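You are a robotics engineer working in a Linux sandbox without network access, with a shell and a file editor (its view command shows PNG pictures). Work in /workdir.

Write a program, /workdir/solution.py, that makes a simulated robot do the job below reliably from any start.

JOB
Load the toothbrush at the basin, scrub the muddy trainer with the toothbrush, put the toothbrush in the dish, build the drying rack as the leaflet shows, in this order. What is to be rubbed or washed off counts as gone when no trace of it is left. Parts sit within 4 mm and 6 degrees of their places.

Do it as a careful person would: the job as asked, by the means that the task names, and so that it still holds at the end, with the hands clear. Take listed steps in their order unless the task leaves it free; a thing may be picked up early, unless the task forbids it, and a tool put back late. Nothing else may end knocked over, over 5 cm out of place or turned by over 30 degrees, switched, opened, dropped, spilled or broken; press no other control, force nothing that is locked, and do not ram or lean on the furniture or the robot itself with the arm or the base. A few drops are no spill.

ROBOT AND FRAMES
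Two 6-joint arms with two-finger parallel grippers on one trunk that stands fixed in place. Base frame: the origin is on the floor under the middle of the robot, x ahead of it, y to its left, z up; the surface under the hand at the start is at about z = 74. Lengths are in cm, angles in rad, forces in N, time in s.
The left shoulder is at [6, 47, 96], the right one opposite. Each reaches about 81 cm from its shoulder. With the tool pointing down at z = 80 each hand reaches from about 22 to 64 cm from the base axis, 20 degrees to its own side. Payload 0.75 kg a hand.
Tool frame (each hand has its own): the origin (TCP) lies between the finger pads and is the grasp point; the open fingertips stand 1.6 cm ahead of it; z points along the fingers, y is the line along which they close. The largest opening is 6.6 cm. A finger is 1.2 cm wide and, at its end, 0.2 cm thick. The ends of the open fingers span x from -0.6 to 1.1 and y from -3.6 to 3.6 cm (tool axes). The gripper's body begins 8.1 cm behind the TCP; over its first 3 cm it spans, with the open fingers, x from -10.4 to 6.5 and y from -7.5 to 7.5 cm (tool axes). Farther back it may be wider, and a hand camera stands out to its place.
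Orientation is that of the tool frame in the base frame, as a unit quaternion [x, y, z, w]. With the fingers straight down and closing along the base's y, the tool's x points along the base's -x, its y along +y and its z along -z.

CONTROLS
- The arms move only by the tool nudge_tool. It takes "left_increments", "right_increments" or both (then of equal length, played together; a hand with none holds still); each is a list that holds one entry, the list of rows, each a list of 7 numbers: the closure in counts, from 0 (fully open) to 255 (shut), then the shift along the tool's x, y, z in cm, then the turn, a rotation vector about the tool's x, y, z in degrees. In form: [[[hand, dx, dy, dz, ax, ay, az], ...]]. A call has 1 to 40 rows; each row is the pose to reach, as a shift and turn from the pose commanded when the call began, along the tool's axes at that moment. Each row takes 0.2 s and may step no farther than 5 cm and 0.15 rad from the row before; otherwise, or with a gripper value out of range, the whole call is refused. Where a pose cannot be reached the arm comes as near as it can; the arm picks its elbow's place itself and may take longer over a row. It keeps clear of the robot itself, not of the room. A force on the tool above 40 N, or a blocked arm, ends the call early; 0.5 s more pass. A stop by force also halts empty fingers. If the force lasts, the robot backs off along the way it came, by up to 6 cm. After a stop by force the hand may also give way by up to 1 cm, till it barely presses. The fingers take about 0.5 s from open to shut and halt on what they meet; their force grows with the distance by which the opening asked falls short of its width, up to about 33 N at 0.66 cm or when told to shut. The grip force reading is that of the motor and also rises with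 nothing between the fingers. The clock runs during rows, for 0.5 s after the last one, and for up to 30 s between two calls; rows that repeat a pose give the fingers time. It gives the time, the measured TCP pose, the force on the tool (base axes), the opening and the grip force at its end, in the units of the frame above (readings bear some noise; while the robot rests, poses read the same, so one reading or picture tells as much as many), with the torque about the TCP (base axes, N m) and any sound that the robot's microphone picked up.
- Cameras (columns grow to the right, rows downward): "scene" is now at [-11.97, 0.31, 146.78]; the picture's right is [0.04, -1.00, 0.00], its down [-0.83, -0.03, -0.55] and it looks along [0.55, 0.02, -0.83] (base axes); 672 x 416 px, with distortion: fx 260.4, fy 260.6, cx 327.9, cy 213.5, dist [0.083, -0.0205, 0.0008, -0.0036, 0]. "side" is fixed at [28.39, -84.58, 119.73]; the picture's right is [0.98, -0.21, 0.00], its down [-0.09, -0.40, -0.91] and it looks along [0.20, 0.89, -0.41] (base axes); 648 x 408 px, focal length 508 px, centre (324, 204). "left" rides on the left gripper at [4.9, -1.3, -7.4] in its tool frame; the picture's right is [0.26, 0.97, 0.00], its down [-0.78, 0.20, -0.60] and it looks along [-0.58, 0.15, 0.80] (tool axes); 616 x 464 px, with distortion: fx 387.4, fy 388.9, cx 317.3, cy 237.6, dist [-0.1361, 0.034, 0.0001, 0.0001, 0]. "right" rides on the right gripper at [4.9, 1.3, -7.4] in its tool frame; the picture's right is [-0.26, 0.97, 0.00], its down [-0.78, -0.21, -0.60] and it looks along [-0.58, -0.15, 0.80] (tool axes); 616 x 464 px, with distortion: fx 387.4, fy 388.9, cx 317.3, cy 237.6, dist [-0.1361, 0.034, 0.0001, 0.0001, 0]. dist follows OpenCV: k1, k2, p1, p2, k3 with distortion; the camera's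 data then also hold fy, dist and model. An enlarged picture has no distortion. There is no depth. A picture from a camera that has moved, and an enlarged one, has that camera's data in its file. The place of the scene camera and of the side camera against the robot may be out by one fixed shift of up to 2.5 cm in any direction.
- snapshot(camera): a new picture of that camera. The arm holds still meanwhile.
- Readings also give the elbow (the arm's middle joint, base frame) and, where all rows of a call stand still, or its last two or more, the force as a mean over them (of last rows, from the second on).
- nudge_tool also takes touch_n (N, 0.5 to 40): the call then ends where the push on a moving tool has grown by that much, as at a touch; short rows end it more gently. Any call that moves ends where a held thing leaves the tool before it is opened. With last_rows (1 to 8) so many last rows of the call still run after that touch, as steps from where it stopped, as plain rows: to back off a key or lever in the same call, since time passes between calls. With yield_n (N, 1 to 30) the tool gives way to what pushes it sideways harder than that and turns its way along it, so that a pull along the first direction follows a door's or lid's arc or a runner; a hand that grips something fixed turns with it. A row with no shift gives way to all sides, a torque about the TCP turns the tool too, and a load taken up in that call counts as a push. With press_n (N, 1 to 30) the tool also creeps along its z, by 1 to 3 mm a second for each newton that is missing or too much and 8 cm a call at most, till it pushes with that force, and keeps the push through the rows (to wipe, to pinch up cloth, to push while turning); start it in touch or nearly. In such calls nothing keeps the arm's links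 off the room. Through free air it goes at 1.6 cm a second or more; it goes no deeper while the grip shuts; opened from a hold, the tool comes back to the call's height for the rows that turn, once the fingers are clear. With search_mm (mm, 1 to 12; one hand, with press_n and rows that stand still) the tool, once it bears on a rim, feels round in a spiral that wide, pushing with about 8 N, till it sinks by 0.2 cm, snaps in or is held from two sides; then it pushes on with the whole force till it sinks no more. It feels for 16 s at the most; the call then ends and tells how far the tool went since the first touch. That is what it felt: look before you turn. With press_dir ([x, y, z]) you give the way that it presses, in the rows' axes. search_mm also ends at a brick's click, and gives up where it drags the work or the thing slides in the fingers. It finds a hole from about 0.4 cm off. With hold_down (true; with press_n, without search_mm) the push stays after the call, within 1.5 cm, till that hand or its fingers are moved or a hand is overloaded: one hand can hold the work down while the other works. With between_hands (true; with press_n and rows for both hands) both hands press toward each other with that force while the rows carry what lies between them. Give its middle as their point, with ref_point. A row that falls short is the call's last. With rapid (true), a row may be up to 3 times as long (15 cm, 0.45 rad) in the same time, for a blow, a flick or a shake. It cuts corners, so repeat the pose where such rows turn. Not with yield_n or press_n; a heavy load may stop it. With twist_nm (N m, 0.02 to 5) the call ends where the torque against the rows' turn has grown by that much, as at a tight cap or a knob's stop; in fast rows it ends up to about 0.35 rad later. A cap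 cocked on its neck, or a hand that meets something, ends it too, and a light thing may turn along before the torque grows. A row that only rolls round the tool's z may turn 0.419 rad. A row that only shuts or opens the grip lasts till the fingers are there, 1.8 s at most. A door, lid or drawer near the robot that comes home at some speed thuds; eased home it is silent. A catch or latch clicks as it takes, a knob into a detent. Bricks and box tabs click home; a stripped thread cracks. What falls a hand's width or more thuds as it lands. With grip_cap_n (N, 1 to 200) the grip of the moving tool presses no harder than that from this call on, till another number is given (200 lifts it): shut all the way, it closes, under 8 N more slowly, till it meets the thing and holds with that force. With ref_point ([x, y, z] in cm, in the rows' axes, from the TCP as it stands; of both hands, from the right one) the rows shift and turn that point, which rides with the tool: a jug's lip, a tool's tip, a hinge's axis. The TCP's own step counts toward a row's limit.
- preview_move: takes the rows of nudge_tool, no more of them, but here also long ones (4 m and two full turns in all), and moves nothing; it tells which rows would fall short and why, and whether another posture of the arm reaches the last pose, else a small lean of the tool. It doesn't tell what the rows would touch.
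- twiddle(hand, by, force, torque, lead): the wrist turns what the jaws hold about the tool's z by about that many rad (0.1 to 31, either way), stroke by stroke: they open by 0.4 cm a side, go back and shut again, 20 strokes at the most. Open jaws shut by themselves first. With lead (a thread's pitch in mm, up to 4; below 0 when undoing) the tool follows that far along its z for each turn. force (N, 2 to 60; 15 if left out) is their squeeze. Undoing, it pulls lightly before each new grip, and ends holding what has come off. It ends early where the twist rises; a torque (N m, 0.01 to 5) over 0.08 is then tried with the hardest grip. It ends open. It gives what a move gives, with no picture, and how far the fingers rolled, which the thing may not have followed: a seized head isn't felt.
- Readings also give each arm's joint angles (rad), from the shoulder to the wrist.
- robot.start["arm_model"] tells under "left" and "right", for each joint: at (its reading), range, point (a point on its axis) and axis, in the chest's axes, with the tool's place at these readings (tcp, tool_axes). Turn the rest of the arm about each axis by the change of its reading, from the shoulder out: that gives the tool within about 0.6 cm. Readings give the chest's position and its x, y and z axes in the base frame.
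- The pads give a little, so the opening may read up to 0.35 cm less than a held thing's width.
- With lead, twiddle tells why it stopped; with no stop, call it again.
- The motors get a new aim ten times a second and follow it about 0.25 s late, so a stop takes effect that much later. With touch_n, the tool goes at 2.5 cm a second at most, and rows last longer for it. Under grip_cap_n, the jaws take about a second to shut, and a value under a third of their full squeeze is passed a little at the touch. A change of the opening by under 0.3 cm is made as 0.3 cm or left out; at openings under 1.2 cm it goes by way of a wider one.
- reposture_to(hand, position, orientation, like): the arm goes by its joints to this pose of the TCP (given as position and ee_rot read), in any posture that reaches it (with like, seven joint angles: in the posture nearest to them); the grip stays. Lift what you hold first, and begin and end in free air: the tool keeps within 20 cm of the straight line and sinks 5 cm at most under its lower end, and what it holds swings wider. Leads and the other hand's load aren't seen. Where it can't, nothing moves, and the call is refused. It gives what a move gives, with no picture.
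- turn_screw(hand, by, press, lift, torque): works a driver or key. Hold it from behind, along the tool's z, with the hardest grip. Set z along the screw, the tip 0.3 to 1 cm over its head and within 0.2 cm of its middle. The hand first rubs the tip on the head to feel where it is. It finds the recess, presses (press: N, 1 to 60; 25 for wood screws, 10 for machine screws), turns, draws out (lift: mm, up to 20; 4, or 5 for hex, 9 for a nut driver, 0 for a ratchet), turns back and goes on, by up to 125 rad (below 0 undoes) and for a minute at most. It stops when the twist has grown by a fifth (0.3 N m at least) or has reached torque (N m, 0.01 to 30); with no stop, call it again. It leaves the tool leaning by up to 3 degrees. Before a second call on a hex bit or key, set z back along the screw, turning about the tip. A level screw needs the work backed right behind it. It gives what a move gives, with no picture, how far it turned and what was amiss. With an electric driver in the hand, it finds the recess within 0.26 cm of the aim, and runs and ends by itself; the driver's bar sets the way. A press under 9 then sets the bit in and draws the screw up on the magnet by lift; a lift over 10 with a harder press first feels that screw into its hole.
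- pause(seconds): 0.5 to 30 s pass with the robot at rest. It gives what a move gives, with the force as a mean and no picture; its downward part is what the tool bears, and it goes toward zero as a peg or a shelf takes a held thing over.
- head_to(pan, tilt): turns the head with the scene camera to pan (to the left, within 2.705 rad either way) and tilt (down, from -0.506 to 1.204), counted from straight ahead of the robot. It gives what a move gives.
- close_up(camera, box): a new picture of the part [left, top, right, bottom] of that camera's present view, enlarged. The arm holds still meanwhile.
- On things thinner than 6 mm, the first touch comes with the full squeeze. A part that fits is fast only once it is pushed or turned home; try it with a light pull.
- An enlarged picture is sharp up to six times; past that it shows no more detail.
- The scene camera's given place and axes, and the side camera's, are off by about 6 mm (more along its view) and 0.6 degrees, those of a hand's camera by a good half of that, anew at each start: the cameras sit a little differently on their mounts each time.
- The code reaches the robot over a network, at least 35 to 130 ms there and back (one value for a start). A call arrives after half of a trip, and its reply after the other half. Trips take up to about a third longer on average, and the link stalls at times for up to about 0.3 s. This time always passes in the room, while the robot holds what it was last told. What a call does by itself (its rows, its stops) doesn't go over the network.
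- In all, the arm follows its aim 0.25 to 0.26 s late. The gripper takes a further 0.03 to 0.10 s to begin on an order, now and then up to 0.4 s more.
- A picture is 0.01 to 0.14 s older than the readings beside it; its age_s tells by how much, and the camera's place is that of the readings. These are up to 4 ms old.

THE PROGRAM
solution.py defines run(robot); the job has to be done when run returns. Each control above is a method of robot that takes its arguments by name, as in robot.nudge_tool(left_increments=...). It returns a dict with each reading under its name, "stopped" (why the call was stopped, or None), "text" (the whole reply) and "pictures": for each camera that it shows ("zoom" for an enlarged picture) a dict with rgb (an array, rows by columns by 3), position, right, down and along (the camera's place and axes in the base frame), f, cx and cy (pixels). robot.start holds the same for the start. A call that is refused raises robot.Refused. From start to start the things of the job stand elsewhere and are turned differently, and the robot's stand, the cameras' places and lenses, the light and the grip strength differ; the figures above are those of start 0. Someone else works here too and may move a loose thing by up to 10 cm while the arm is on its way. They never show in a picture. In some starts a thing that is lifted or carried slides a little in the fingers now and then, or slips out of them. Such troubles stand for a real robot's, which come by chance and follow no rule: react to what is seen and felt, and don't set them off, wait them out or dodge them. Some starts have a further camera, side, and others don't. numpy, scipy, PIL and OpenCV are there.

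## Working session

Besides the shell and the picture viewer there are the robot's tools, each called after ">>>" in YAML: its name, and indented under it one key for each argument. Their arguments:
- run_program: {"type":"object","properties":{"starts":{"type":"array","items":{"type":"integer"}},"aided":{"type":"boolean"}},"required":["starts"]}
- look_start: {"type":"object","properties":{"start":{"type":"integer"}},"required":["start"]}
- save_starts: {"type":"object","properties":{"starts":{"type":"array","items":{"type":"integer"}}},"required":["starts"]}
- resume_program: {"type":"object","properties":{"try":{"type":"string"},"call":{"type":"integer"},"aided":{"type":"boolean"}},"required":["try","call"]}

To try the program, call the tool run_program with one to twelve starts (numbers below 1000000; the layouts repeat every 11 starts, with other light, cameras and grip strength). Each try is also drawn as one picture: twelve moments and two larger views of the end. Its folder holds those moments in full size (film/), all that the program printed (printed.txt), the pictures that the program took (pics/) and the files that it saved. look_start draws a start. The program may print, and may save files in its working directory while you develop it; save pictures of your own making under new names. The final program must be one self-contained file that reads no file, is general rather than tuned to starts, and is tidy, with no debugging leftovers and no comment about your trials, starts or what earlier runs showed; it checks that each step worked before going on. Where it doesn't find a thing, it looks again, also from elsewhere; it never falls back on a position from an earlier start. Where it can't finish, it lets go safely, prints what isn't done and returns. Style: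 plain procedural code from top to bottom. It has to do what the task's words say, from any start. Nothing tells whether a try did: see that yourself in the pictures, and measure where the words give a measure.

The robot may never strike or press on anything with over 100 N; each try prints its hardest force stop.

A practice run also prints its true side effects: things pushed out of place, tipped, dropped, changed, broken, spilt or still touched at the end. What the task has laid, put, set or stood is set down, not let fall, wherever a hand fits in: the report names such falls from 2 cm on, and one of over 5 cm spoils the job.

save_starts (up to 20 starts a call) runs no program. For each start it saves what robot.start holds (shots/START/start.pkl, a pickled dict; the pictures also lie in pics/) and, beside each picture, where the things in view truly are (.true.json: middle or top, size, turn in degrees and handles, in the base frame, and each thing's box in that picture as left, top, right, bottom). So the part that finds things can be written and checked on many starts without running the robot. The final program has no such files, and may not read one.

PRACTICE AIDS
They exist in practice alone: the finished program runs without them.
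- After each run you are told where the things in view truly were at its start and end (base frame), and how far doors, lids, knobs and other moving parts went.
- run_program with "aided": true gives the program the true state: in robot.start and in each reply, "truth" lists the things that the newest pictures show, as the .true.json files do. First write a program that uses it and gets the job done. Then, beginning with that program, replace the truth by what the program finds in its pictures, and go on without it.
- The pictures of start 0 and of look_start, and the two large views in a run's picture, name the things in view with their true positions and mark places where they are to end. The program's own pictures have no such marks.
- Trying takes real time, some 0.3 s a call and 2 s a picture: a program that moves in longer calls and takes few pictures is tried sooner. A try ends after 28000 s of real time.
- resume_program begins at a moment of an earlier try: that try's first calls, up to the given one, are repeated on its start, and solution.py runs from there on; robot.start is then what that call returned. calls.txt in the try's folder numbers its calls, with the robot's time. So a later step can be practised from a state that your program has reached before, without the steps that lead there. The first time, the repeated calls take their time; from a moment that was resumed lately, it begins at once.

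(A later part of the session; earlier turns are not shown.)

```bash
cd /workdir/dev; cat pa_wash.py pb_job.py; cat t_dev.py t_hooks.py build.sh final.py
```

```text
# ---------------------------------------------------------------- washing

BRISTLES = np.array([7.55, 0, -0.75])
TOE = box(np.arange(5.5, 11.1, 0.1), np.arange(-3.0, 3.01, 0.1), [0])[:, :2].reshape(56, 61, 2)


def on_upper(trainer, spots):
    """The points of the trainer's upper over these spots of its own ground plan, in the base frame."""
    rows = np.array([np.interp(spots[:, 0], UPPER[:, 0], column) for column in UPPER.T]).T
    z = [np.interp(trainer['side'] * y, row[2:7], row[9:14]) for y, row in zip(spots[:, 1], rows)]
    return apply(trainer['T'], np.c_[spots, z])


def find_mud(world, trainer):
    """The spots of the trainer's toe that are browner than its cloth."""
    points = on_upper(trainer, TOE.reshape(-1, 2))
    view = scene_view(world, points)
    pixels = np.float32(project(view, points)).reshape(TOE.shape)
    colours = cv2.GaussianBlur(cv2.remap(view['image'], pixels[..., 0], pixels[..., 1], cv2.INTER_LINEAR), (0, 0), 1.5)
    brown = (colours[..., 0] - colours[..., 2]) / (colours[..., 0] + colours[..., 2] + 1e-6)
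    cap = np.linalg.norm((TOE - (8.2, 0)) / (2.0, 2.1), axis=-1) < 1
    if not sample(view['valid'], pixels[cap], False).all():
        raise Mishap("the %s's toe is hidden" % trainer['name'])
    brown -= np.percentile(brown[cap], 10)
    muddy = cap & (brown > 0.12)
    note('mud', int(muddy.sum()), brown[cap].max(), TOE[muddy].mean(0) if muddy.any() else '', mud_picture(world, colours, brown, cap))
    return TOE[muddy]


def dip_poses(world):
    """The brush with its bristles under water and its handle clear of the basin's rim, each pose with its cost."""
    brush = world['things']['toothbrush']
    top, centre = heights(world, [brush], 0.5), world['things']['basin']['T'][:3, 3] + (0, 0, 1.8)
    found = [(pose(centre + beyond * rz(yaw * DEG)[:, 0], rz(yaw * DEG) @ ry(dip * DEG) @ rx(roll * DEG)) @ pose(-BRISTLES),
              (roll / 70) ** 2 + (yaw / 200) ** 2) for beyond, dip in ((-1.5, 42), (0, 35), (1.8, 29))
             for yaw in range(-120, 121, 15) for roll in range(-48, 49, 12)]
    return [(T, cost) for T, cost in found if above(top, apply(T, brush['skin'])) > 0.3]


def scrub_poses(world, trainer, spot):
    """The brush across the toe with its bristles a little over the spot and its handle clear, each pose with its cost."""
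    brush = world['things']['toothbrush']
    point, ahead, behind = apply(inverse(trainer['T']), on_upper(trainer, spot + np.array([[0, 0], [1.2, 0], [-1.2, 0]])))
    sloping = trainer['T'] @ pose(point + (0, 0, 1), ry(np.arctan2(behind[2] - ahead[2], 2.4)))
    top, handle = heights(world, [brush], 1.5), brush['skin'][brush['skin'][:, 0] < 0.5]
    found = [(sloping @ pose(R=rz(side * (90 + more) * DEG) @ ry(2 * DEG)) @ pose(-BRISTLES),
              abs(more) / 60 + 0.1 * (side < 0)) for side in (1, -1) for more in (-15, 0, 15, 30, 45)]
    return [(T, cost) for T, cost in found if above(top, apply(T, handle)) > 1.5]


def dish_poses(world):
    """The brush in the middle of the dish."""
    return [world['things']['dish']['T'] @ pose([0, 0, 0.4], rz((yaw + more) * DEG)) @ BRUSH_LAID
            for more in (0, -6, 6) for yaw in (0, 180)]


def best_pose(world, arm, G, options, top=None):
    """Of the poses of the brush held by G, with their costs, the best for the arm: its merit and the pose."""
    top = heights(world, [world['things']['toothbrush']]) if top is None else top
    best = (NO_WAY, None)
    for T, cost in sorted(options, key=lambda option: option[1]):
        if -cost > best[0]:
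            best = max(best, (merit(arm, T @ G, 1.6, top) - cost, T), key=lambda pair: pair[0])
    return best


def reached(world, arm, options, near=None):
    """The best of these poses for the brush as it is held; if one is given, the nearer to that the better."""
    if near is not None:
        options = [(T, cost + 2 * length(gap(near, T)[3:])) for T, cost in options]
    value, T = best_pose(world, arm, arm['grasp'], options)
    if value == NO_WAY:
        raise Mishap("the toothbrush doesn't get there as it is held")
    return T


def take_brush(world, by_head, needs):
    """Takes the brush so that it reaches a pose in each of the lists, and gives the arm.

    Each list comes with the merit of doing without it. Where the brush lies badly, it is only laid elsewhere for now.
    """
    brush = world['things']['toothbrush']
    top = heights(world, [brush])
    fitting = [grasp for grasp in brush['grasps'] if (grasp['place'][0] > 4) == by_head]
    there = ranked([(arm, grasp, sum(max(best_pose(world, arm, grasp['G'], options, top)[0], least)
                                     for options, least in needs))
                    for arm in world['arms'].values() for grasp in fitting])
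    best = (*best_between(there, brush['T'], top, False), None)
    note('direct', best[0])
    if best[0] < -1.8:
        best = by_stopover(world, brush, holds(world, brush, brush['T'], top), some_of(there, 24), best)
    value, arm, grasp, stopover = best
    note('move', 'toothbrush', value)
    if value == NO_WAY:
        raise Mishap('no arm can bring the toothbrush to the %s' % ('trainer' if by_head else 'basin'))
    pick(world, arm, brush, grasp)
    if stopover is None:
        return arm
    put(world, arm, stopover)
    brush['flat'] = True
    return None


def load_brush(world):
    """Takes the brush by its handle, holds the bristles under water and lays it back."""
    brush, basin = at_hand(world, 'toothbrush'), at_hand(world, 'basin')
    arm = take_brush(world, False, [(dip_poses(world), NO_WAY)])
    if arm is None:
        return False
    T = reached(world, arm, dip_poses(world))
    travel(world, arm, within_reach(arm, raised(T @ arm['grasp'], 8)))
    look(world, arm, basin)
    look(world, arm, brush)
    goal = reached(world, arm, dip_poses(world), T) @ arm['grasp']
    travel(world, arm, within_reach(arm, raised(goal, 8)), 1.5)
    glide(world, arm, goal, 1.0)
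    take_readings(world, world['robot'].pause(seconds=2))
    look(world, arm, brush)
    world['wet'] = apply(brush['T'], BRISTLES)[2] < TABLE + WATER - 0.6
    note('under water', TABLE + WATER - apply(brush['T'], BRISTLES)[2])
    glide(world, arm, raised(tool(arm), 7), 1.0)
    take_readings(world, world['robot'].pause(seconds=1.5))
    put(world, arm, arm['source'])
    return world['wet']


def stroke(world, arm, trainer, spot, R):
    """Strokes over the spot, the tool turned as R, toward the tip of the toe: that way the trainer isn't pushed off."""
    start, end = on_upper(trainer, spot + np.array([[-1.3, 0], [1.4, 0]])) - R @ apply(inverse(arm['grasp']), BRISTLES)
    places = [start + (0, 0, 0.7), start - (0, 0, 0.35), end - (0, 0, 0.55), end + (0, 0, 0.7)] * 6
    glide(world, arm, pose(start + (0, 0, 1), R), 1.0)
    follow(world, arm, [joints_to(arm, pose(place, R)) for place in places], 1.0, False)
    glide(world, arm, pose(start + (0, 0, 6), R), 1.0, False)


def scrub(world):
    """Takes the wet brush by its head, where it can press, and scrubs till no mud is left, and then a little more."""
    brush, trainer = at_hand(world, 'toothbrush'), at_hand(world, 'right trainer')
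    if world.get('clean'):
        return True
    if not world['wet']:
        load_brush(world)
        return False
    if 'patch' not in world:
        spots = find_mud(world, trainer)
        if not len(spots):
            raise Mishap('no mud is seen on the trainer')
        world['patch'], world['finish'] = spots.mean(0), [(0.7, 0), (0, 0)]
    in_dish = [(T, 0) for T in dish_poses(world)]
    arm = take_brush(world, True, [(scrub_poses(world, trainer, world['patch']), NO_WAY), (in_dish, -1)])
    if arm is None:
        return False
    T = reached(world, arm, scrub_poses(world, trainer, world['patch']))
    over = T @ arm['grasp']
    travel(world, arm, raised(over, 5))
    for _ in range(10):
        look(world, arm, trainer)
        look(world, arm, brush)
        spots = find_mud(world, trainer)
        if not len(spots) and not world['finish']:
            world['clean'] = True
            value, T = best_pose(world, arm, arm['grasp'], in_dish)
            put(world, arm, T if value > NO_WAY else arm['source'])
            return True
        bare = apply(arm['grasp'], finger_points(arm['width']))[:, 2].min() - BRISTLES[2]
        note('bare', bare, gap(T, brush['T'])[3:] / DEG, gap(arm['chosen']['G'], arm['grasp'])[3:] / DEG)
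        if bare < 0.35 or length(gap(arm['chosen']['G'], arm['grasp'])[3:]) > 10 * DEG:
            break
        stroke(world, arm, trainer, spots.mean(0) if len(spots) else world['patch'] + world['finish'].pop(), over[:3, :3])
    else:
        world['wet'] = False
    put(world, arm, arm['source'])
    return False


# ---------------------------------------------------------------- the job

DEPTHS = dict(frame=2.4, rail=1.3)
MIDDLES = dict(frame=(0, 0, 8.25), insole=(-4.85, 0, 0))
# The kinds of part that keep a thing from being taken out again.
COVERED_BY = dict(brush=(), trainer=('rail',), frame=('rail',), rail=('insole',), insole=())


def in_order(world):
    """The things to be placed, in the order of the task and the leaflet, each given its place on the tray."""
    things = world['things']
    frames = sorted((things['frame1'], things['frame2']), key=lambda frame: frame['T'][1, 3])
    rails = sorted((things['rail1'], things['rail2']), key=lambda rail: -rail['T'][1, 3])
    parts = [things['right trainer'], things['left trainer'], *frames, *rails, things['left insole'], things['right insole']]
    places = ((0.12, -5.6, 0.86), (0.12, 5.6, 0.86), (0, -13.2, 0.4), (0, 13.2, 0.4), (6, 0, 16.2), (-6, 0, 16.2),
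              (-0.08, 5.6, 16.8), (-0.08, -5.6, 16.8))
    for part, place in zip(parts, places):
        part['place'] = pose(place)
    return [things['toothbrush']] + parts


def goals_of(world, thing):
    """The poses that are alike at the thing's place."""
    if thing['kind'] == 'brush':
        return dish_poses(world)
    T = world['things']['tray']['T'] @ thing['place']
    return [T, T @ pose(R=rz(np.pi))] if thing['kind'] in DEPTHS else [T]


def misplaced(world, thing):
    """How far the thing is from its place, in cm; fifteen degrees count as one. The dish leaves more room."""
    marks = np.array([[0, 0, 0], MIDDLES.get(thing['kind'], (0, 0, 0))])
    return min(max(np.linalg.norm(apply(thing['T'], marks) - apply(goal, marks), axis=1).max(),
                   length(gap(thing['T'], goal)[3:]) / DEG / 15)
               for goal in goals_of(world, thing)) / (5 if thing['kind'] == 'brush' else 1)


def in_place(world, thing, within=0.4):
    return not thing['lost'] and misplaced(world, thing) < within


def bring(world, thing):
    """Moves the thing once: to its place or to a stopover. Tells whether it was well in its place already."""
    at_hand(world, thing['name'])
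    at_hand(world, 'dish' if thing['kind'] == 'brush' else 'tray')
    goals, off = goals_of(world, thing), misplaced(world, thing)
    note('==', thing['name'], 'off by', off, thing['lost'], gap(goals[0], thing['T']) * U)
    if off < (0.3 if thing['kind'] in DEPTHS else min(0.2 + 0.02 * thing['moves'], 0.34)):
        return True
    arm, grasp, T = next_move(world, thing, goals)
    note(arm['hand'], grasp['G'][:3, 3], grasp['G'][:3, 2], T[:3, 3], grasp['drift'] * U)
    final = any(T is goal for goal in goals)
    if final and thing.pop('left by', None) is grasp and off < 0.7:
        grasp['drift'] += 0.4 * gap(T, thing['T']) * (1, 1, 0, 0, 0, 1)
    thing['moves'] += 1
    pick(world, arm, thing, grasp)
    if final and thing['kind'] in DEPTHS:
        fit_in(world, arm, T, DEPTHS[thing['kind']])
    else:
        put(world, arm, moved(T, -final * grasp['drift']))
        thing['left by'] = grasp if final else None
    thing['flat'] = True
    return False


def blame(world):
    """A grasp that has failed before and fails again is chosen less readily, and so are those like it."""
    if 'trying' in world:
        thing, tried = world.pop('trying')
        for grasp in thing['grasps']:
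            step = gap(tried['G'], grasp['G'])
            if length(step[:3]) < 1.5 and length(step[3:]) < 18 * DEG:
                grasp['cost'] += 0.5 * grasp['failed']
                grasp['failed'] = True


def persist(world, step, *arguments):
    """Tries a step till it tells that it is done."""
    for _ in range(12):
        try:
            withdraw(world)
            review(world)
            world.pop('trying', None)
            if step(world, *arguments):
                return True
        except world['troubles'] as trouble:
            print('Trying again:', trouble)
            note('MISHAP', trouble, '' if isinstance(trouble, Mishap) else 'UNEXPECTED ' + __import__('traceback').format_exc())
            blame(world)
    return False


def build(world, order):
    """Places the things one by one, and puts right what has been disturbed while it can still be reached."""
    for count, thing in enumerate(order):
        if not persist(world, bring, thing) and not in_place(world, thing):
            return
        for earlier in order[:count]:
            covered = any(other['kind'] in COVERED_BY[earlier['kind']] for other in order[:count + 1])
            if not covered and not in_place(world, earlier, 0.3):
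                persist(world, bring, earlier)
        save_world(world, 'w%d' % (count + 3))


def clear_hands(world):
    """Leaves the hands empty and away from the things. What can't be taken back is set down where it is."""
    for _ in range(4):
        try:
            withdraw(world)
            return
        except world['troubles']:
            for arm in world['arms'].values():
                with contextlib.suppress(*world['troubles']):
                    set_down_here(world, arm)


def do_job(world, undone):
    """Does the steps in their order, and strikes each off the list of those undone."""
    get_ready(world)
    order = in_order(world)
    save_world(world, 'w0')
    for step in (load_brush, scrub):
        if not persist(world, step):
            return
        del undone[0]
        save_world(world, 'w%d' % (4 - len(undone)))
    build(world, order)
    undone[:] = ['placing the ' + thing['name'] for thing in order if not in_place(world, thing)]


def run(robot):
    robot = Spy(robot)
    world = new_world(robot)
    undone = ['loading the toothbrush', 'scrubbing the trainer', 'putting the toothbrush in the dish', 'building the rack']
    try:
        do_job(world, undone)
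    except world['troubles'] as trouble:
        print('Giving up:', trouble)
    finally:
        clear_hands(world)
        robot.snapshot(camera='scene'); robot.dump()
    print('Not done: ' + ', '.join(undone) if undone else 'All done.')
RESUME = None
HOOK = ''
if RESUME:
  def run(robot):
    robot = Spy(robot)
    try:
        world = load_world(robot, *RESUME); k = int(RESUME[1][1:])
        order = [world['things'][n] for n in world['order']]
        if HOOK: globals()[HOOK](world)
        if k < 1: persist(world, load_brush)
        if k < 2: persist(world, scrub)
        build(world, order[:STOP])
        print([t['name'] for t in order[:STOP] if not in_place(world, t)])
        clear_hands(world); robot.snapshot(camera='scene')
    except SystemExit: pass
    finally: robot.dump()
STOP = None
# deliberate drops, to practise the recovery
DROPS = []
plain_fit_in, plain_put = fit_in, put
def drop_if_due(world, arm):
    thing = arm['held']
    if DROPS and DROPS[0][0] in thing['name']:
        _, place, R = DROPS.pop(0)
        T = world['things']['tray']['T'] @ pose(place, R) @ thing['lying']
        T = max((T, T @ pose(R=rz(np.pi)) if thing['kind'] == 'rail' else T), key=lambda T: ease(arm, T @ arm['grasp']))
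        travel(world, arm, within_reach(arm, T @ arm['grasp']))
        note('DROPPING', thing['name'], thing['T'][:3, 3])
        set_jaws(world, arm, OPEN)
        raise Mishap('the %s has slipped out of the fingers' % release(arm)['name'])
def fit_in(world, arm, goal, depth):
    arm['target'] = goal; drop_if_due(world, arm); plain_fit_in(world, arm, goal, depth)
def put(world, arm, goal, blind=False):
    arm['target'] = goal; drop_if_due(world, arm); plain_put(world, arm, goal, blind)
def drops_a(world):
    DROPS.extend([('frame', (0, -5, 16), rz(20 * DEG))])
def drops_b(world):
    DROPS.extend([('rail', (0, -17, 22), rz(20 * DEG)), ('insole', (18, -24, 12), rz(25 * DEG))])
def wake(world):
    take_readings(world, world['robot'].start)
    for arm in world['arms'].values():
        swing_to(world, arm, joints_to(arm, parking(arm))); arm['parked'] = True
def flat_insole(world):
    wake(world); review(world)
    thing = world['things']['left insole']; arm = world['arms']['right']
    for depth, pitch, x in TRIALS:
        G = inverse(thing['lying']) @ pointing_at(apply(thing['lying'], (x, 0.15, 0.2)), aim(0, pitch), OPEN, depth)
        grasp = dict(G=G, place=np.array((x, 0.15, 0.2)), opening=OPEN, width=5.9, cost=0, unsure=0, drift=np.zeros(6), failed=False)
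        note('TRIAL', depth, pitch, x, ease(arm, thing['T'] @ G))
        try:
            pick(world, arm, thing, grasp)
            glide(world, arm, raised(tool(arm), 8), 2.0); look(world, arm, thing)
            put(world, arm, arm['source'])
        except Mishap as m:
            note('MISHAP', m)
        withdraw(world); review(world)
TRIALS = [(0.35, 0, -2.5), (0.35, 15, -2.5), (0.2, 0, -2.5), (0.35, 25, -4)]
def brush_truth(world):
    r = world['robot'].snapshot(camera='scene')
    return [(t['centre'], t.get('yaw'), t.get('tilt')) for t in r['truth'] if t['name'] in ('toothbrush', 'brush rest') and 'centre' in t]
def drop_brush(world):
    rng = np.random.default_rng(5); brush = world['things']['toothbrush']
    for k in range(6):
        try:
            withdraw(world); review(world)
            at_hand(world, 'toothbrush')
            _, arm, grasp = brush_hold(world, brush['T'], k % 2 == 1, [])
            pick(world, arm, brush, grasp)
            glide(world, arm, within_reach(arm, moved(tool(arm), [*rng.uniform(-3, 1, 2), rng.uniform(3, 7), *rng.normal(0, 4 * DEG, 3)])), 2.0)
            note('DROP from', brush['T'][:3, 3])
            set_jaws(world, arm, 2.5); release(arm); withdraw(world)
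            note('LANDED', brush_truth(world))
        except Mishap as m:
            note('MISHAP', m)
            if 'not found' in str(m): break
    raise SystemExit
#!/bin/bash
# usage: build.sh [extra files]  -> /workdir/solution.py
cd /workdir/dev; cat $(ls p[0-9a-z]_*.py) "$@" > ../solution.py; python3 -m py_compile ../solution.py && wc -l ../solution.py
"""builds the tidy single file"""
import glob, re, ast, sys
src = ''.join(open(f).read() for f in sorted(glob.glob('/workdir/dev/p[0-9a-z]_*.py')))
keep = []
for line in src.splitlines():
    s = line.strip()
    if s.startswith(('note(', 'save_world(', 'robot = Spy(')) or 'robot.dump()' in s: continue
    keep.append(line)
out = '\n'.join(keep) + '\n'
tree = ast.parse(out)
open('/workdir/solution.py', 'w').write(out)
names = [n.id for n in ast.walk(tree) if isinstance(n, ast.Name) and isinstance(n.ctx, ast.Load)]
for n in tree.body:
    if isinstance(n, (ast.FunctionDef, ast.ClassDef)) and n.name not in names and n.name != 'run': print('unused', n.name)
    if isinstance(n, ast.Assign):
        for t in ast.walk(n):
            if isinstance(t, ast.Name) and isinstance(t.ctx, ast.Store) and t.id not in names: print('unused', t.id)
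    if isinstance(n, ast.FunctionDef):
        loads = {t.id for t in ast.walk(n) if isinstance(t, ast.Name) and isinstance(t.ctx, ast.Load)}
        stores = {t.id for t in ast.walk(n) if isinstance(t, ast.Name) and isinstance(t.ctx, ast.Store)} | {a.arg for a in n.args.args}
        for v in stores - loads - {'_'}: print('unused local', n.name, v)
for k, line in enumerate(keep):
    if len(line) > 125: print('long', k + 1, len(line))
print(len(keep), 'lines')
```

```bash
cd /workdir/dev; cat p1_geom.py p4_arm.py mix.py sim.py r23.py
```

```text
import contextlib
import itertools

import cv2
import numpy as np
from scipy import ndimage
from scipy.spatial import ConvexHull, cKDTree
from scipy.spatial.transform import Rotation

TABLE, WATER = 74.0, 3.0
DECK_X, DECK_Z = 17.7, 83.5
DEG = np.pi / 180
SIDE = {'left': -1.0, 'right': 1.0}


class Mishap(Exception):
    """One try at a step has failed."""


# ---------------------------------------------------------------- geometry

def turn(vector):
    return cv2.Rodrigues(np.array(vector, float))[0]


def turn_of(R):
    return Rotation.from_matrix(R).as_rotvec()


def rx(a):
    c, s = np.cos(a), np.sin(a)
    return np.array([[1, 0, 0], [0, c, -s], [0, s, c]])


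def ry(a):
    c, s = np.cos(a), np.sin(a)
    return np.array([[c, 0, s], [0, 1, 0], [-s, 0, c]])


def rz(a):
    c, s = np.cos(a), np.sin(a)
    return np.array([[c, -s, 0], [s, c, 0], [0, 0, 1]])


def pose(place=(0, 0, 0), R=np.eye(3)):
    T = np.eye(4)
    T[:3, :3], T[:3, 3] = R, place
    return T


def inverse(T):
    return pose(-T[:3, :3].T @ T[:3, 3], T[:3, :3].T)


def apply(T, points):
    return np.asarray(points, float) @ T[:3, :3].T + T[:3, 3]


def moved(T, step):
    """T shifted, and turned about its own origin, in base axes."""
    return pose(T[:3, 3] + step[:3], turn(step[3:]) @ T[:3, :3] if len(step) > 3 else T[:3, :3])


def gap(T, goal):
    """The step for which moved(T, step) is the goal."""
    return np.r_[goal[:3, 3] - T[:3, 3], turn_of(goal[:3, :3] @ T[:3, :3].T)]


def raised(T, height):
    return moved(T, [0, 0, height])


def length(v):
    return float(np.linalg.norm(v))


def aim(yaw, pitch=0.0, lean=0.0):
    """Fingers down, then pitched ahead and leant to the left of the heading yaw; degrees."""
    return rz(yaw * DEG) @ ry(-pitch * DEG) @ rx(lean * DEG) @ np.diag([-1.0, 1.0, -1.0])


# ---------------------------------------------------------------- the arm's joints

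UPPER_ARM = np.array([5.955, 0.0, 30.0])
FOREARM, WRIST_TO_TCP = 30.0, 19.99
TOOL_AXES = np.array([[0, 0, 1.0], [0, 1, 0], [-1, 0, 0]])


def shoulder(hand):
    return np.array([6.0, -47.0 * SIDE[hand], 96.0])


def chain(hand, q):
    """The tool's pose, and each joint's place and axis, at the six joint angles q."""
    s = SIDE[hand]
    waist = rz(s * q[0])
    elbow = shoulder(hand) + waist @ ry(q[1]) @ UPPER_ARM
    fore = waist @ ry(q[1] + q[2] - np.pi / 2)
    wrist = elbow + fore[:, 0] * FOREARM
    rolled = fore @ rx(s * q[3])
    end = rolled @ ry(q[4]) @ rx(s * q[5])
    places = np.array([shoulder(hand), shoulder(hand), elbow, wrist, wrist, wrist])
    axes = np.array([s * waist[:, 2], waist[:, 1], waist[:, 1], s * fore[:, 0], rolled[:, 1], s * end[:, 0]])
    return pose(wrist + end[:, 0] * WRIST_TO_TCP, end @ TOOL_AXES), places, axes


def jacobian(hand, q):
    T, places, axes = chain(hand, q)
    return np.c_[np.cross(axes, T[:3, 3] - places), axes].T


def stretch(hand, T):
    """The distance from the shoulder to the wrist at this pose of the tool."""
    return length(T[:3, 3] - T[:3, 2] * WRIST_TO_TCP - shoulder(hand))


def joints_for(hand, T):
    s, upper = SIDE[hand], length(UPPER_ARM)
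    w = T[:3, 3] - T[:3, 2] * WRIST_TO_TCP - shoulder(hand)
    d = min(length(w), upper + FOREARM - 1e-6)
    bend = np.arctan2(UPPER_ARM[0], UPPER_ARM[2])
    waist = np.arctan2(w[1], w[0])
    lift = (np.pi / 2 - np.arctan2(w[2], np.hypot(w[0], w[1])) - bend
            - np.arccos(np.clip((upper ** 2 + d ** 2 - FOREARM ** 2) / (2 * upper * d), -1, 1)))
    elbow = np.pi + bend - np.arccos(np.clip((upper ** 2 + FOREARM ** 2 - d ** 2) / (2 * upper * FOREARM), -1, 1))
    M = (rz(waist) @ ry(lift + elbow - np.pi / 2)).T @ T[:3, :3] @ TOOL_AXES.T
    return np.array([s * waist, lift, elbow, s * np.arctan2(M[1, 0], -M[2, 0]),
                     np.arccos(np.clip(M[0, 0], -1, 1)), s * np.arctan2(M[0, 1], M[0, 2])])


# ---------------------------------------------------------------- the arms

LOWEST = np.array([-2.95, -1.7, 0.2, -2.95, 0.2, -2.95])
HIGHEST = np.array([2.95, 1.15, 2.95, 2.95, 2.1, 2.95])
MOST_STRETCH, MOST_JUMP = 59.3, 0.8
FRICTION = np.array([0.14, 1.1, 0.4, 0.16, 0.25, 0.18]) * DEG
LEAST_MOVE = np.array([0.04, 0.04, 0.05, 0.1, 0.1, 0.15]) * DEG
# How far the six joint readings, the shoulder's place and its tilt may be out.
ERROR_SPREAD = np.r_[[3 * DEG] * 6, [1.5] * 3, [0.5 * DEG] * 2]
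OPEN = 6.6


def read_tool(reply, hand):
    return pose(reply[hand + '_position'], Rotation.from_quat(reply[hand + '_ee_rot']).as_matrix())


def new_arm(hand, start):
    mount = inverse(read_tool(start, hand)) @ camera_pose(start['pictures'][hand])
    return dict(hand=hand, errors=np.zeros(11), cover=np.diag(ERROR_SPREAD ** 2), looks=[], mount=mount,
                edges=np.array([-FRICTION, FRICTION]), opening=OPEN, held=None, parked=False)


def take_readings(world, reply):
    """Keeps each arm's joint angles, sharpened by the finer reading of the tool's pose, and its jaws' width."""
    weights = 1 / np.r_[[0.015] * 3, [0.0008] * 3]
    for hand, arm in world['arms'].items():
        q = np.delete(reply[hand + '_joint angles'], 2)
        A = jacobian(hand, q) * weights[:, None]
        miss = gap(chain(hand, q)[0], read_tool(reply, hand)) * weights
        arm['q'] = q + np.linalg.solve(A.T @ A + np.eye(6) / 0.0007 ** 2, A.T @ miss)
        arm['width'] = reply[hand + '_gripper_width']
        if arm['held']:
            arm['held']['T'] = tool(arm) @ inverse(arm['grasp'])
    return reply


def footing(arm):
    errors, centre = arm['errors'], shoulder(arm['hand'])
    return pose(centre + errors[6:9], turn([errors[9], errors[10], 0])) @ pose(-centre)


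def tool(arm, q=None):
    """Where the tool truly is at these joint readings."""
    return footing(arm) @ chain(arm['hand'], (arm['q'] if q is None else q) + arm['errors'][:6])[0]


def joints_to(arm, T):
    """The joint readings at which the tool truly is at T, or as near as it gets."""
    return joints_for(arm['hand'], inverse(footing(arm)) @ T) - arm['errors'][:6]


def ease(arm, T):
    """How well the arm reaches T: under 0 not at all, 1 with room to spare."""
    q = joints_to(arm, T)
    as_read = length(UPPER_ARM + ry(q[2] - np.pi / 2)[:, 0] * FOREARM)
    reach = max(as_read, stretch(arm['hand'], inverse(footing(arm)) @ T))
    return min((MOST_STRETCH - reach) / 4, (q - LOWEST).min() / 0.3, (HIGHEST - q).min() / 0.3, 1.0)


def error_terms(arm, q):
    """How the tool's pose changes with each of the arm's errors."""
    J = jacobian(arm['hand'], q + arm['errors'][:6])
    lever = tool(arm, q)[:3, 3] - shoulder(arm['hand'])
    return np.c_[J, np.eye(6)[:, :3], np.r_[np.cross(np.eye(3)[:2], lever).T, np.eye(3)[:, :2]]]


def calibrate(arm):
    """Fits the arm's errors to all that its camera has seen, the latest look counting most."""
    for _ in range(4):
        normal_matrix, pull = np.diag(ERROR_SPREAD ** -2.0), -arm['errors'] / ERROR_SPREAD ** 2
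        for age, look in enumerate(arm['looks'][::-1]):
            slack = np.r_[[0.07] * 3, [0.15 * DEG] * 3] * (1 + age / 10 if age else 0.2)
            trust = np.linalg.inv(look['cover'] + np.diag(slack ** 2))
            miss, A = gap(tool(arm, look['q']), look['T']), error_terms(arm, look['q'])
            trust /= np.sqrt(1 + miss @ trust @ miss / 30)
            normal_matrix, pull = normal_matrix + A.T @ trust @ A, pull + A.T @ trust @ miss
        arm['errors'] = arm['errors'] + np.linalg.solve(normal_matrix, pull)
    arm['cover'] = np.linalg.inv(normal_matrix)


def doubt(arm, q):
    """The spread of the tool's true pose at these readings."""
    A = error_terms(arm, q)
    return np.sqrt(np.diag(A @ arm['cover'] @ A.T))


def sag(q):
    """How far the arm's own weight holds each joint from its order."""
    fore = q[1] + q[2] - np.pi / 2
    out = np.cos(q[4]) * np.cos(fore) - np.sin(q[4]) * np.cos(q[3]) * np.sin(fore)
    return -DEG * np.array([0, 1.2 * np.sin(q[1] + 0.2) + 0.68 * np.cos(fore) + 0.33 * out, 0.37 * np.cos(fore), 0,
                            0.3 * (np.cos(q[4]) * np.cos(q[3]) * np.cos(fore) - np.sin(q[4]) * np.sin(fore)), 0])


def closure(opening):
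    return float(np.interp(opening, [0, 2.51, 4.48, OPEN], [255, 160, 80, 0]))


def release(arm):
    """Notes that the thing has left the hand. It is looked for first at the nearer end of its way."""
    thing, arm['held'] = arm['held'], None
    T = min(arm['source'], arm['target'], key=lambda end: length(gap(thing['T'], end)[:3]))
    thing.update(thing['resting'], T=T, lost=True)
    return thing


def swing_to(world, arm, q):
    """Goes by the joints through free air; after it the arm's order is known."""
    T = chain(arm['hand'], q)[0]
    take_readings(world, world['robot'].reposture_to(
        hand=arm['hand'], position=T[:3, 3].tolist(), orientation=Rotation.from_matrix(T[:3, :3]).as_quat().tolist(),
        like=np.insert(q, 2, 0).tolist()))
    arm['order'] = q


def send(world, arm, orders, **options):
    """Plays joint orders as rows."""
    hand, poses = arm['hand'], [chain(arm['hand'], arm['order'])[0]]
    steps = [arm['order']]
    for order in orders:
        step = gap(poses[-1], chain(hand, order)[0])
        count = int(max(length(step[:3]) / 4.2, length(step[3:]) / 0.13)) + 1
        for q in np.linspace(steps[-1], order, count + 1)[1:]:
            steps.append(q)
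            poses.append(chain(hand, q)[0])
    arm['parked'] = False
    for first in range(0, len(poses) - 1, 40):
        local = [inverse(poses[first]) @ T for T in poses[first + 1:first + 41]]
        rows = [[closure(arm['opening']), *T[:3, 3].tolist(), *(turn_of(T[:3, :3]) / DEG).tolist()] for T in local]
        reply = take_readings(world, world['robot'].nudge_tool(**{hand + '_increments': [rows]}, **options))
        arm['order'] = arm['q'] + sag(arm['q']) if reply['stopped'] else steps[first + len(rows)]
        if arm['held'] and arm['width'] < 0.4 * arm['held_width']:
            raise Mishap('the %s has slipped out of the fingers' % release(arm)['name'])
        if reply['stopped']:
            raise Mishap('the %s arm was stopped: %s' % (hand, reply['stopped']))


def follow(world, arm, path, pace=2.5, learn=True):
    """Leads the arm along a list of joint readings, at so many cm a row, against its weight and friction."""
    start = arm['q']
    path = np.array([start, *path])
    if np.abs(np.diff(path, axis=0)).max() > MOST_JUMP:
        raise Mishap("the %s arm's joints don't allow that way" % arm['hand'])
    poses = [chain(arm['hand'], q)[0] for q in path]
    steps = np.array([gap(a, b) for a, b in zip(poses, poses[1:])])
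    rows = np.max([np.linalg.norm(steps[:, :3], axis=1) / pace, np.linalg.norm(steps[:, 3:], axis=1) / pace * 20,
                   np.abs(np.diff(path, axis=0)).max(1) / pace * 20], axis=0)
    along = np.r_[0, np.cumsum(rows + 1e-9)]
    count = int(along[-1] + 2 * min(along[-1], 1.5)) + 1
    ramp = np.minimum(np.minimum(np.arange(count) + 1, np.arange(count, 0, -1) - 0.5), 3)
    goals = np.array([np.interp(np.cumsum(ramp) / ramp.sum() * along[-1], along, joint) for joint in path.T]).T
    lag, turning, way, orders = arm['order'] - start - sag(start), start.copy(), np.zeros(6), []
    for q in goals:
        moving = np.abs(q - turning) > LEAST_MOVE
        way = np.where(moving, np.sign(q - turning), way)
        turning = np.where(moving, q, turning)
        lag = np.where(way > 0, arm['edges'][1], np.where(way < 0, arm['edges'][0], lag))
        orders.append(q + sag(q) + lag)
    send(world, arm, orders)
    if learn:
        change = np.clip(path[-1] - arm['q'], -0.6 * DEG, 0.6 * DEG) * np.abs(way)
        arm['edges'] += change * np.where([way < 0, way > 0], 0.5, 0.2) + 0.04 * ([-FRICTION, FRICTION] - arm['edges'])


def line(arm, goal, start=None):
    """The joint readings along the straight way to the goal."""
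    start = tool(arm) if start is None else start
    step = gap(start, goal)
    count = int(max(length(step[:3]), length(step[3:]) * 20)) + 1
    return [joints_to(arm, moved(start, step * k / count)) for k in range(1, count + 1)]


def set_jaws(world, arm, opening, **options):
    arm['opening'] = opening
    send(world, arm, [arm['order']] * 2, **options)
"""planner test on mixed layouts: python3 mix.py first last"""
import sys
__name1=__name__; __name__='y'
src=open('/workdir/dev/sim.py').read().replace("__name0=__name__;","__name0='no';")
exec(src)
L=['038_start%d'%s for s in range(50,61)]
def layout(run):
    w=pickle.load(open('/workdir/runs/%s/w0.pkl'%run,'rb')); th=w['things']
    names={n:n for n in th}
    fr=sorted(('frame1','frame2'),key=lambda n:corners_of(th[n]).mean(0)[1]); ra=sorted(('rail1','rail2'),key=lambda n:th[n]['T'][1,3])
    P={n:th[n]['T'] for n in th}; P['frame1'],P['frame2']=[th[n]['T'] for n in fr]; P['rail1'],P['rail2']=[th[n]['T'] for n in ra]
    return P
import os
if not os.path.exists('lays.pkl'): pickle.dump([layout(r) for r in L],open('lays.pkl','wb'))
LAYS=pickle.load(open('lays.pkl','rb'))
def varied(seed):
    R=np.random.default_rng(seed+1000); k=seed%11; run=L[k]; w=world_of(run,'w0'); w['robot']=Fake(); w['rng']=R; th=w['things']
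    leaflet=w.get('leaflet'); o0=LAYS[k]['tray'][:3,3].copy()
    o=np.array([R.uniform(33.5,43.5),R.uniform(-11,11),TABLE]); M=pose(o-o0)
    w['span']=np.add(w['span'],o[1]-o0[1]); 
    for t in th.values(): t['T']=None
    w['fixtures']=[dict(leaflet,T=M@leaflet['T'])] if leaflet else []
    if leaflet: w['leaflet']=w['fixtures'][0]
    th['tray']['T']=pose(o,rz(R.uniform(-3.5,3.5)*DEG))
    for group in (['right trainer'],['left trainer'],['basin'],['dish'],['toothbrush'],['frame1'],['frame2'],['rail2'],['rail1'],['left insole','right insole']):
        top=heights(w,margin=1.25)
        for tries in range(400):
            P=LAYS[R.integers(11)]; c=np.mean([corners_of(th[n],P[n]).mean(0) for n in group],0)*(1,1,0)
            j=1.5+tries/40
            M=pose(o-P['tray'][:3,3]+[*R.uniform(-j,j,2),0])@pose(c,rz(R.uniform(-1,1)*(10 if 'trainer' not in group[0] else 4)*DEG))@pose(-c)
            pts=np.concatenate([apply(M@P[n],th[n]['skin']) for n in group])
            if sample(top,cells(pts)[...,::-1],TABLE).max()<=TABLE+.01 and pts[:,0].min()>19.5: break
        else: print('no room',group)
        for n in group: th[n]['T']=M@P[n]
        add_rest(w,th[group[0]])
    for a in w['arms'].values():
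        a['errors']=world_of_errors[R.integers(len(world_of_errors))].copy(); a['q']=joints_to(a,parking(a)); a['order']=a['q']
    w['victim']=R.choice(['left trainer','right trainer','frame1','frame2','rail1','rail2','','','',''])
    w['order']=None
    return run,w
if __name1=='__main__':
    for seed in (range(int(sys.argv[1]),int(sys.argv[2])) if len(sys.argv)==3 else map(int,sys.argv[1:])): simulate(seed)
"""kinematic test of the planning: python3 sim.py first last"""
__name0=__name__; __name__='x'
exec(open('/workdir/dev/r13.py').read())
import traceback, copy
W0=sorted(p.split('/')[-2] for p in glob.glob('/workdir/runs/02[5-9]*/w0.pkl')+glob.glob('/workdir/runs/03*/w0.pkl'))
OUT=[]
def note(*a):
    s=' '.join(('%.2f' % x if isinstance(x, float) else str(x)) for x in a)
    if VERBOSE: print(s)
    if a[0]=='MISHAP': OUT.append(s)
    if a[0]=='direct': OUT.append('d%.1f'%a[1])
    if a[0]=='move': OUT.append('%s%.1f'%(a[1][0]+a[1].split()[-1][0]+(a[1][-1] if a[1][-1].isdigit() else ''),a[2]))
VERBOSE=False
class Fake:
    class Refused(Exception): pass
    log=[0]
    def pause(s,**k): return None
def take_readings(world,r): pass
def save_world(*a): pass
def upd(arm):
    arm['order']=arm['q']
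    if arm['held']: arm['held']['T']=tool(arm)@inverse(arm['grasp'])
def send(world,arm,orders,**k): arm['parked']=False
def swing_to(world,arm,q): arm['q']=q; upd(arm)
real_follow=follow
def follow(world,arm,path,pace=2.5,learn=True):
    real_follow(world,arm,path,pace,False)
    top=heights(world,[arm['held']],0)
    low=min(above(top,arm_points(arm,q)) for q in path[::2]+path[-1:])
    if low<0.0: OUT.append('BODY %.1f %s'%(low,[f.name for f in traceback.extract_stack()[-4:-1]]))
    if min((np.array(path)-LOWEST).min(),(HIGHEST-np.array(path)).min())<-0.15: OUT.append('LIMIT %s'%[f.name for f in traceback.extract_stack()[-4:-1]])
    arm['q']=path[-1]; upd(arm)
def set_jaws(world,arm,opening,**k):
    arm['opening']=opening; arm['width']=opening or world['grasp_']['width']
real_pick=pick
def pick(world,arm,thing,grasp):
    world['grasp_']=grasp
    if thing['name']==world.get('victim'):
        world['victim']=None; R=world['rng']; top=heights(world,[thing],1.25); T0=thing['T']
        for _ in range(50):
            a=R.uniform(0,6.28); T=moved(T0,[*(R.uniform(4,10)*np.array([np.cos(a),np.sin(a)])),0,0,0,R.uniform(-15,15)*DEG])
            p=apply(T,thing['skin'])
            if above(top,p)>-0.3 and p[:,0].min()>20 and p[:,0].max()<72 and np.abs(p[:,1]).max()<62:
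                thing['T']=T; raise Mishap('moved by %s'%(T-T0)[:2,3].round(0))
    real_pick(world,arm,thing,grasp)
def look(world,arm,thing):
    R=world['rng']
    if thing is arm['held']:
        if thing['kind']!='trainer' and arm.get('seen') is not arm['source']:
            arm['seen']=arm['source']
            thing['T']=moved(thing['T'],R.multivariate_normal(np.zeros(6),play(arm)*0.1)); arm['grasp']=inverse(thing['T'])@tool(arm)
    else: thing['T']=moved(thing['T'],R.normal(size=6)*[.1,.1,0,0,0,.003])
def review(world):
    for t in placed(world): t['lost']=False
def find_mud(world,trainer):
    world['mud']=world.get('mud',3)-1
    return np.array([[8,.3]])[:world['mud']>0]
def varied(seed):
    R=np.random.default_rng(seed); run=W0[seed%len(W0)]; w=world_of(run,'w0'); w['robot']=Fake(); w['rng']=R
    c=pose([40,0,0]); M=c@pose([*R.uniform(-1,1,2)*(1,1.5),0],rz(R.uniform(-1.5,1.5)*DEG))@inverse(c)
    w['fixtures']=[]; add_fixtures(w); w['fixtures']=[dict(p,T=M@p['T']) for p in w['fixtures']]; w['span']=np.add(w['span'],M[1,3]+40*M[1,0])
    for t in w['things'].values(): t['T']=M@t['T']
    for a in w['arms'].values():
        a['errors']=world_of_errors[R.integers(len(world_of_errors))].copy(); a['q']=joints_to(a,parking(a)); a['order']=a['q']
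    w['victim']=R.choice(['left trainer','right trainer','frame1','frame2','frame1','frame2','rail1','rail2',''])
    return run,w
if not glob.glob('/workdir/dev/errs.pkl'):
    pickle.dump([a['errors'] for r in W0 for a in pickle.load(open('/workdir/runs/%s/w0.pkl'%r,'rb'))['arms'].values()],open('/workdir/dev/errs.pkl','wb'))
world_of_errors=pickle.load(open('/workdir/dev/errs.pkl','rb'))
def persist(world, step, *arguments):
    for _ in range(7):
        try:
            withdraw(world); review(world); world.pop('trying',None)
            if step(world, *arguments): return True
        except Mishap as mishap:
            note('MISHAP', mishap); blame(world)
            if 'no arm' in str(mishap): break
    return False
def simulate(seed):
    del OUT[:]; t0=time.time(); run,w=varied(seed); order=in_order(w); v=w['victim']
    ok=persist(w,load_brush) and persist(w,scrub)
    if ok: build(w,order)
    ok=ok and all(in_place(w,t) for t in order)
    print(seed,run[4:],v,'OK' if ok else 'FAIL','%.0fs'%(time.time()-t0),' '.join(OUT),flush=True)
    return w
if __name0=='__main__':
    for seed in range(int(sys.argv[1]),int(sys.argv[2])): simulate(seed)
def draw(w,arm=None,name='/workdir/m.png'):
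    top=heights(w,margin=0); im=cv2.applyColorMap(np.uint8(np.clip((top-74)**.5*58,0,255)),cv2.COLORMAP_VIRIDIS)
    im=cv2.resize(im,None,fx=2,fy=2,interpolation=cv2.INTER_NEAREST)
    if arm:
        p=np.r_[arm_points(arm,arm['q']),apply(tool(arm),load_points(arm))]; h=p[:,2]-sample(top,cells(p)[...,::-1],TABLE)
        for q,x in zip(cells(p)*2,h): cv2.circle(im,(int(q[1]),int(q[0])),1+int(x<0),(0,0,255) if x<0 else (255,255,255),-1)
    im=im[::-1,::-1][240:900,200:1400]; cv2.imwrite(name,im); return im
import sys
exec(open('/workdir/dev/mix.py').read().replace("__name1=__name__;","__name1='no';"))
for seed in map(int,sys.argv[1:]):
    run,w=varied(seed); th=w['things']; b=th['toothbrush']; tr=th['right trainer']
    d=lambda t:'(%.0f %.0f %.0f°)'%(*t['T'][:2,3],heading(t['T'])/DEG)
    top=heights(w,[b]); H=holds(w,b,b['T'],top)
    head=[h for h in H if h[1]['place'][0]>4]
    S=scrub_poses(w,tr,np.array([8,.3]))
    ok=[(a['hand'][0],g) for a in w['arms'].values() for g in b['grasps'] if g['place'][0]>4 and best_pose(w,a,g['G'],S,top)[0]>-np.inf]
    pit=lambda g:int(round(np.arcsin(g['G'][0,2])/DEG))
    print(seed,'brush',d(b),'rt',d(tr),'lt',d(th['left trainer']),'basin',d(th['basin']),'holds',len(H),'head',[(h[0]['hand'][0],pit(h[1])) for h in head][:12],'scrubposes',len(S),'ok',sorted(set((h,pit(g)) for h,g in ok)))
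```

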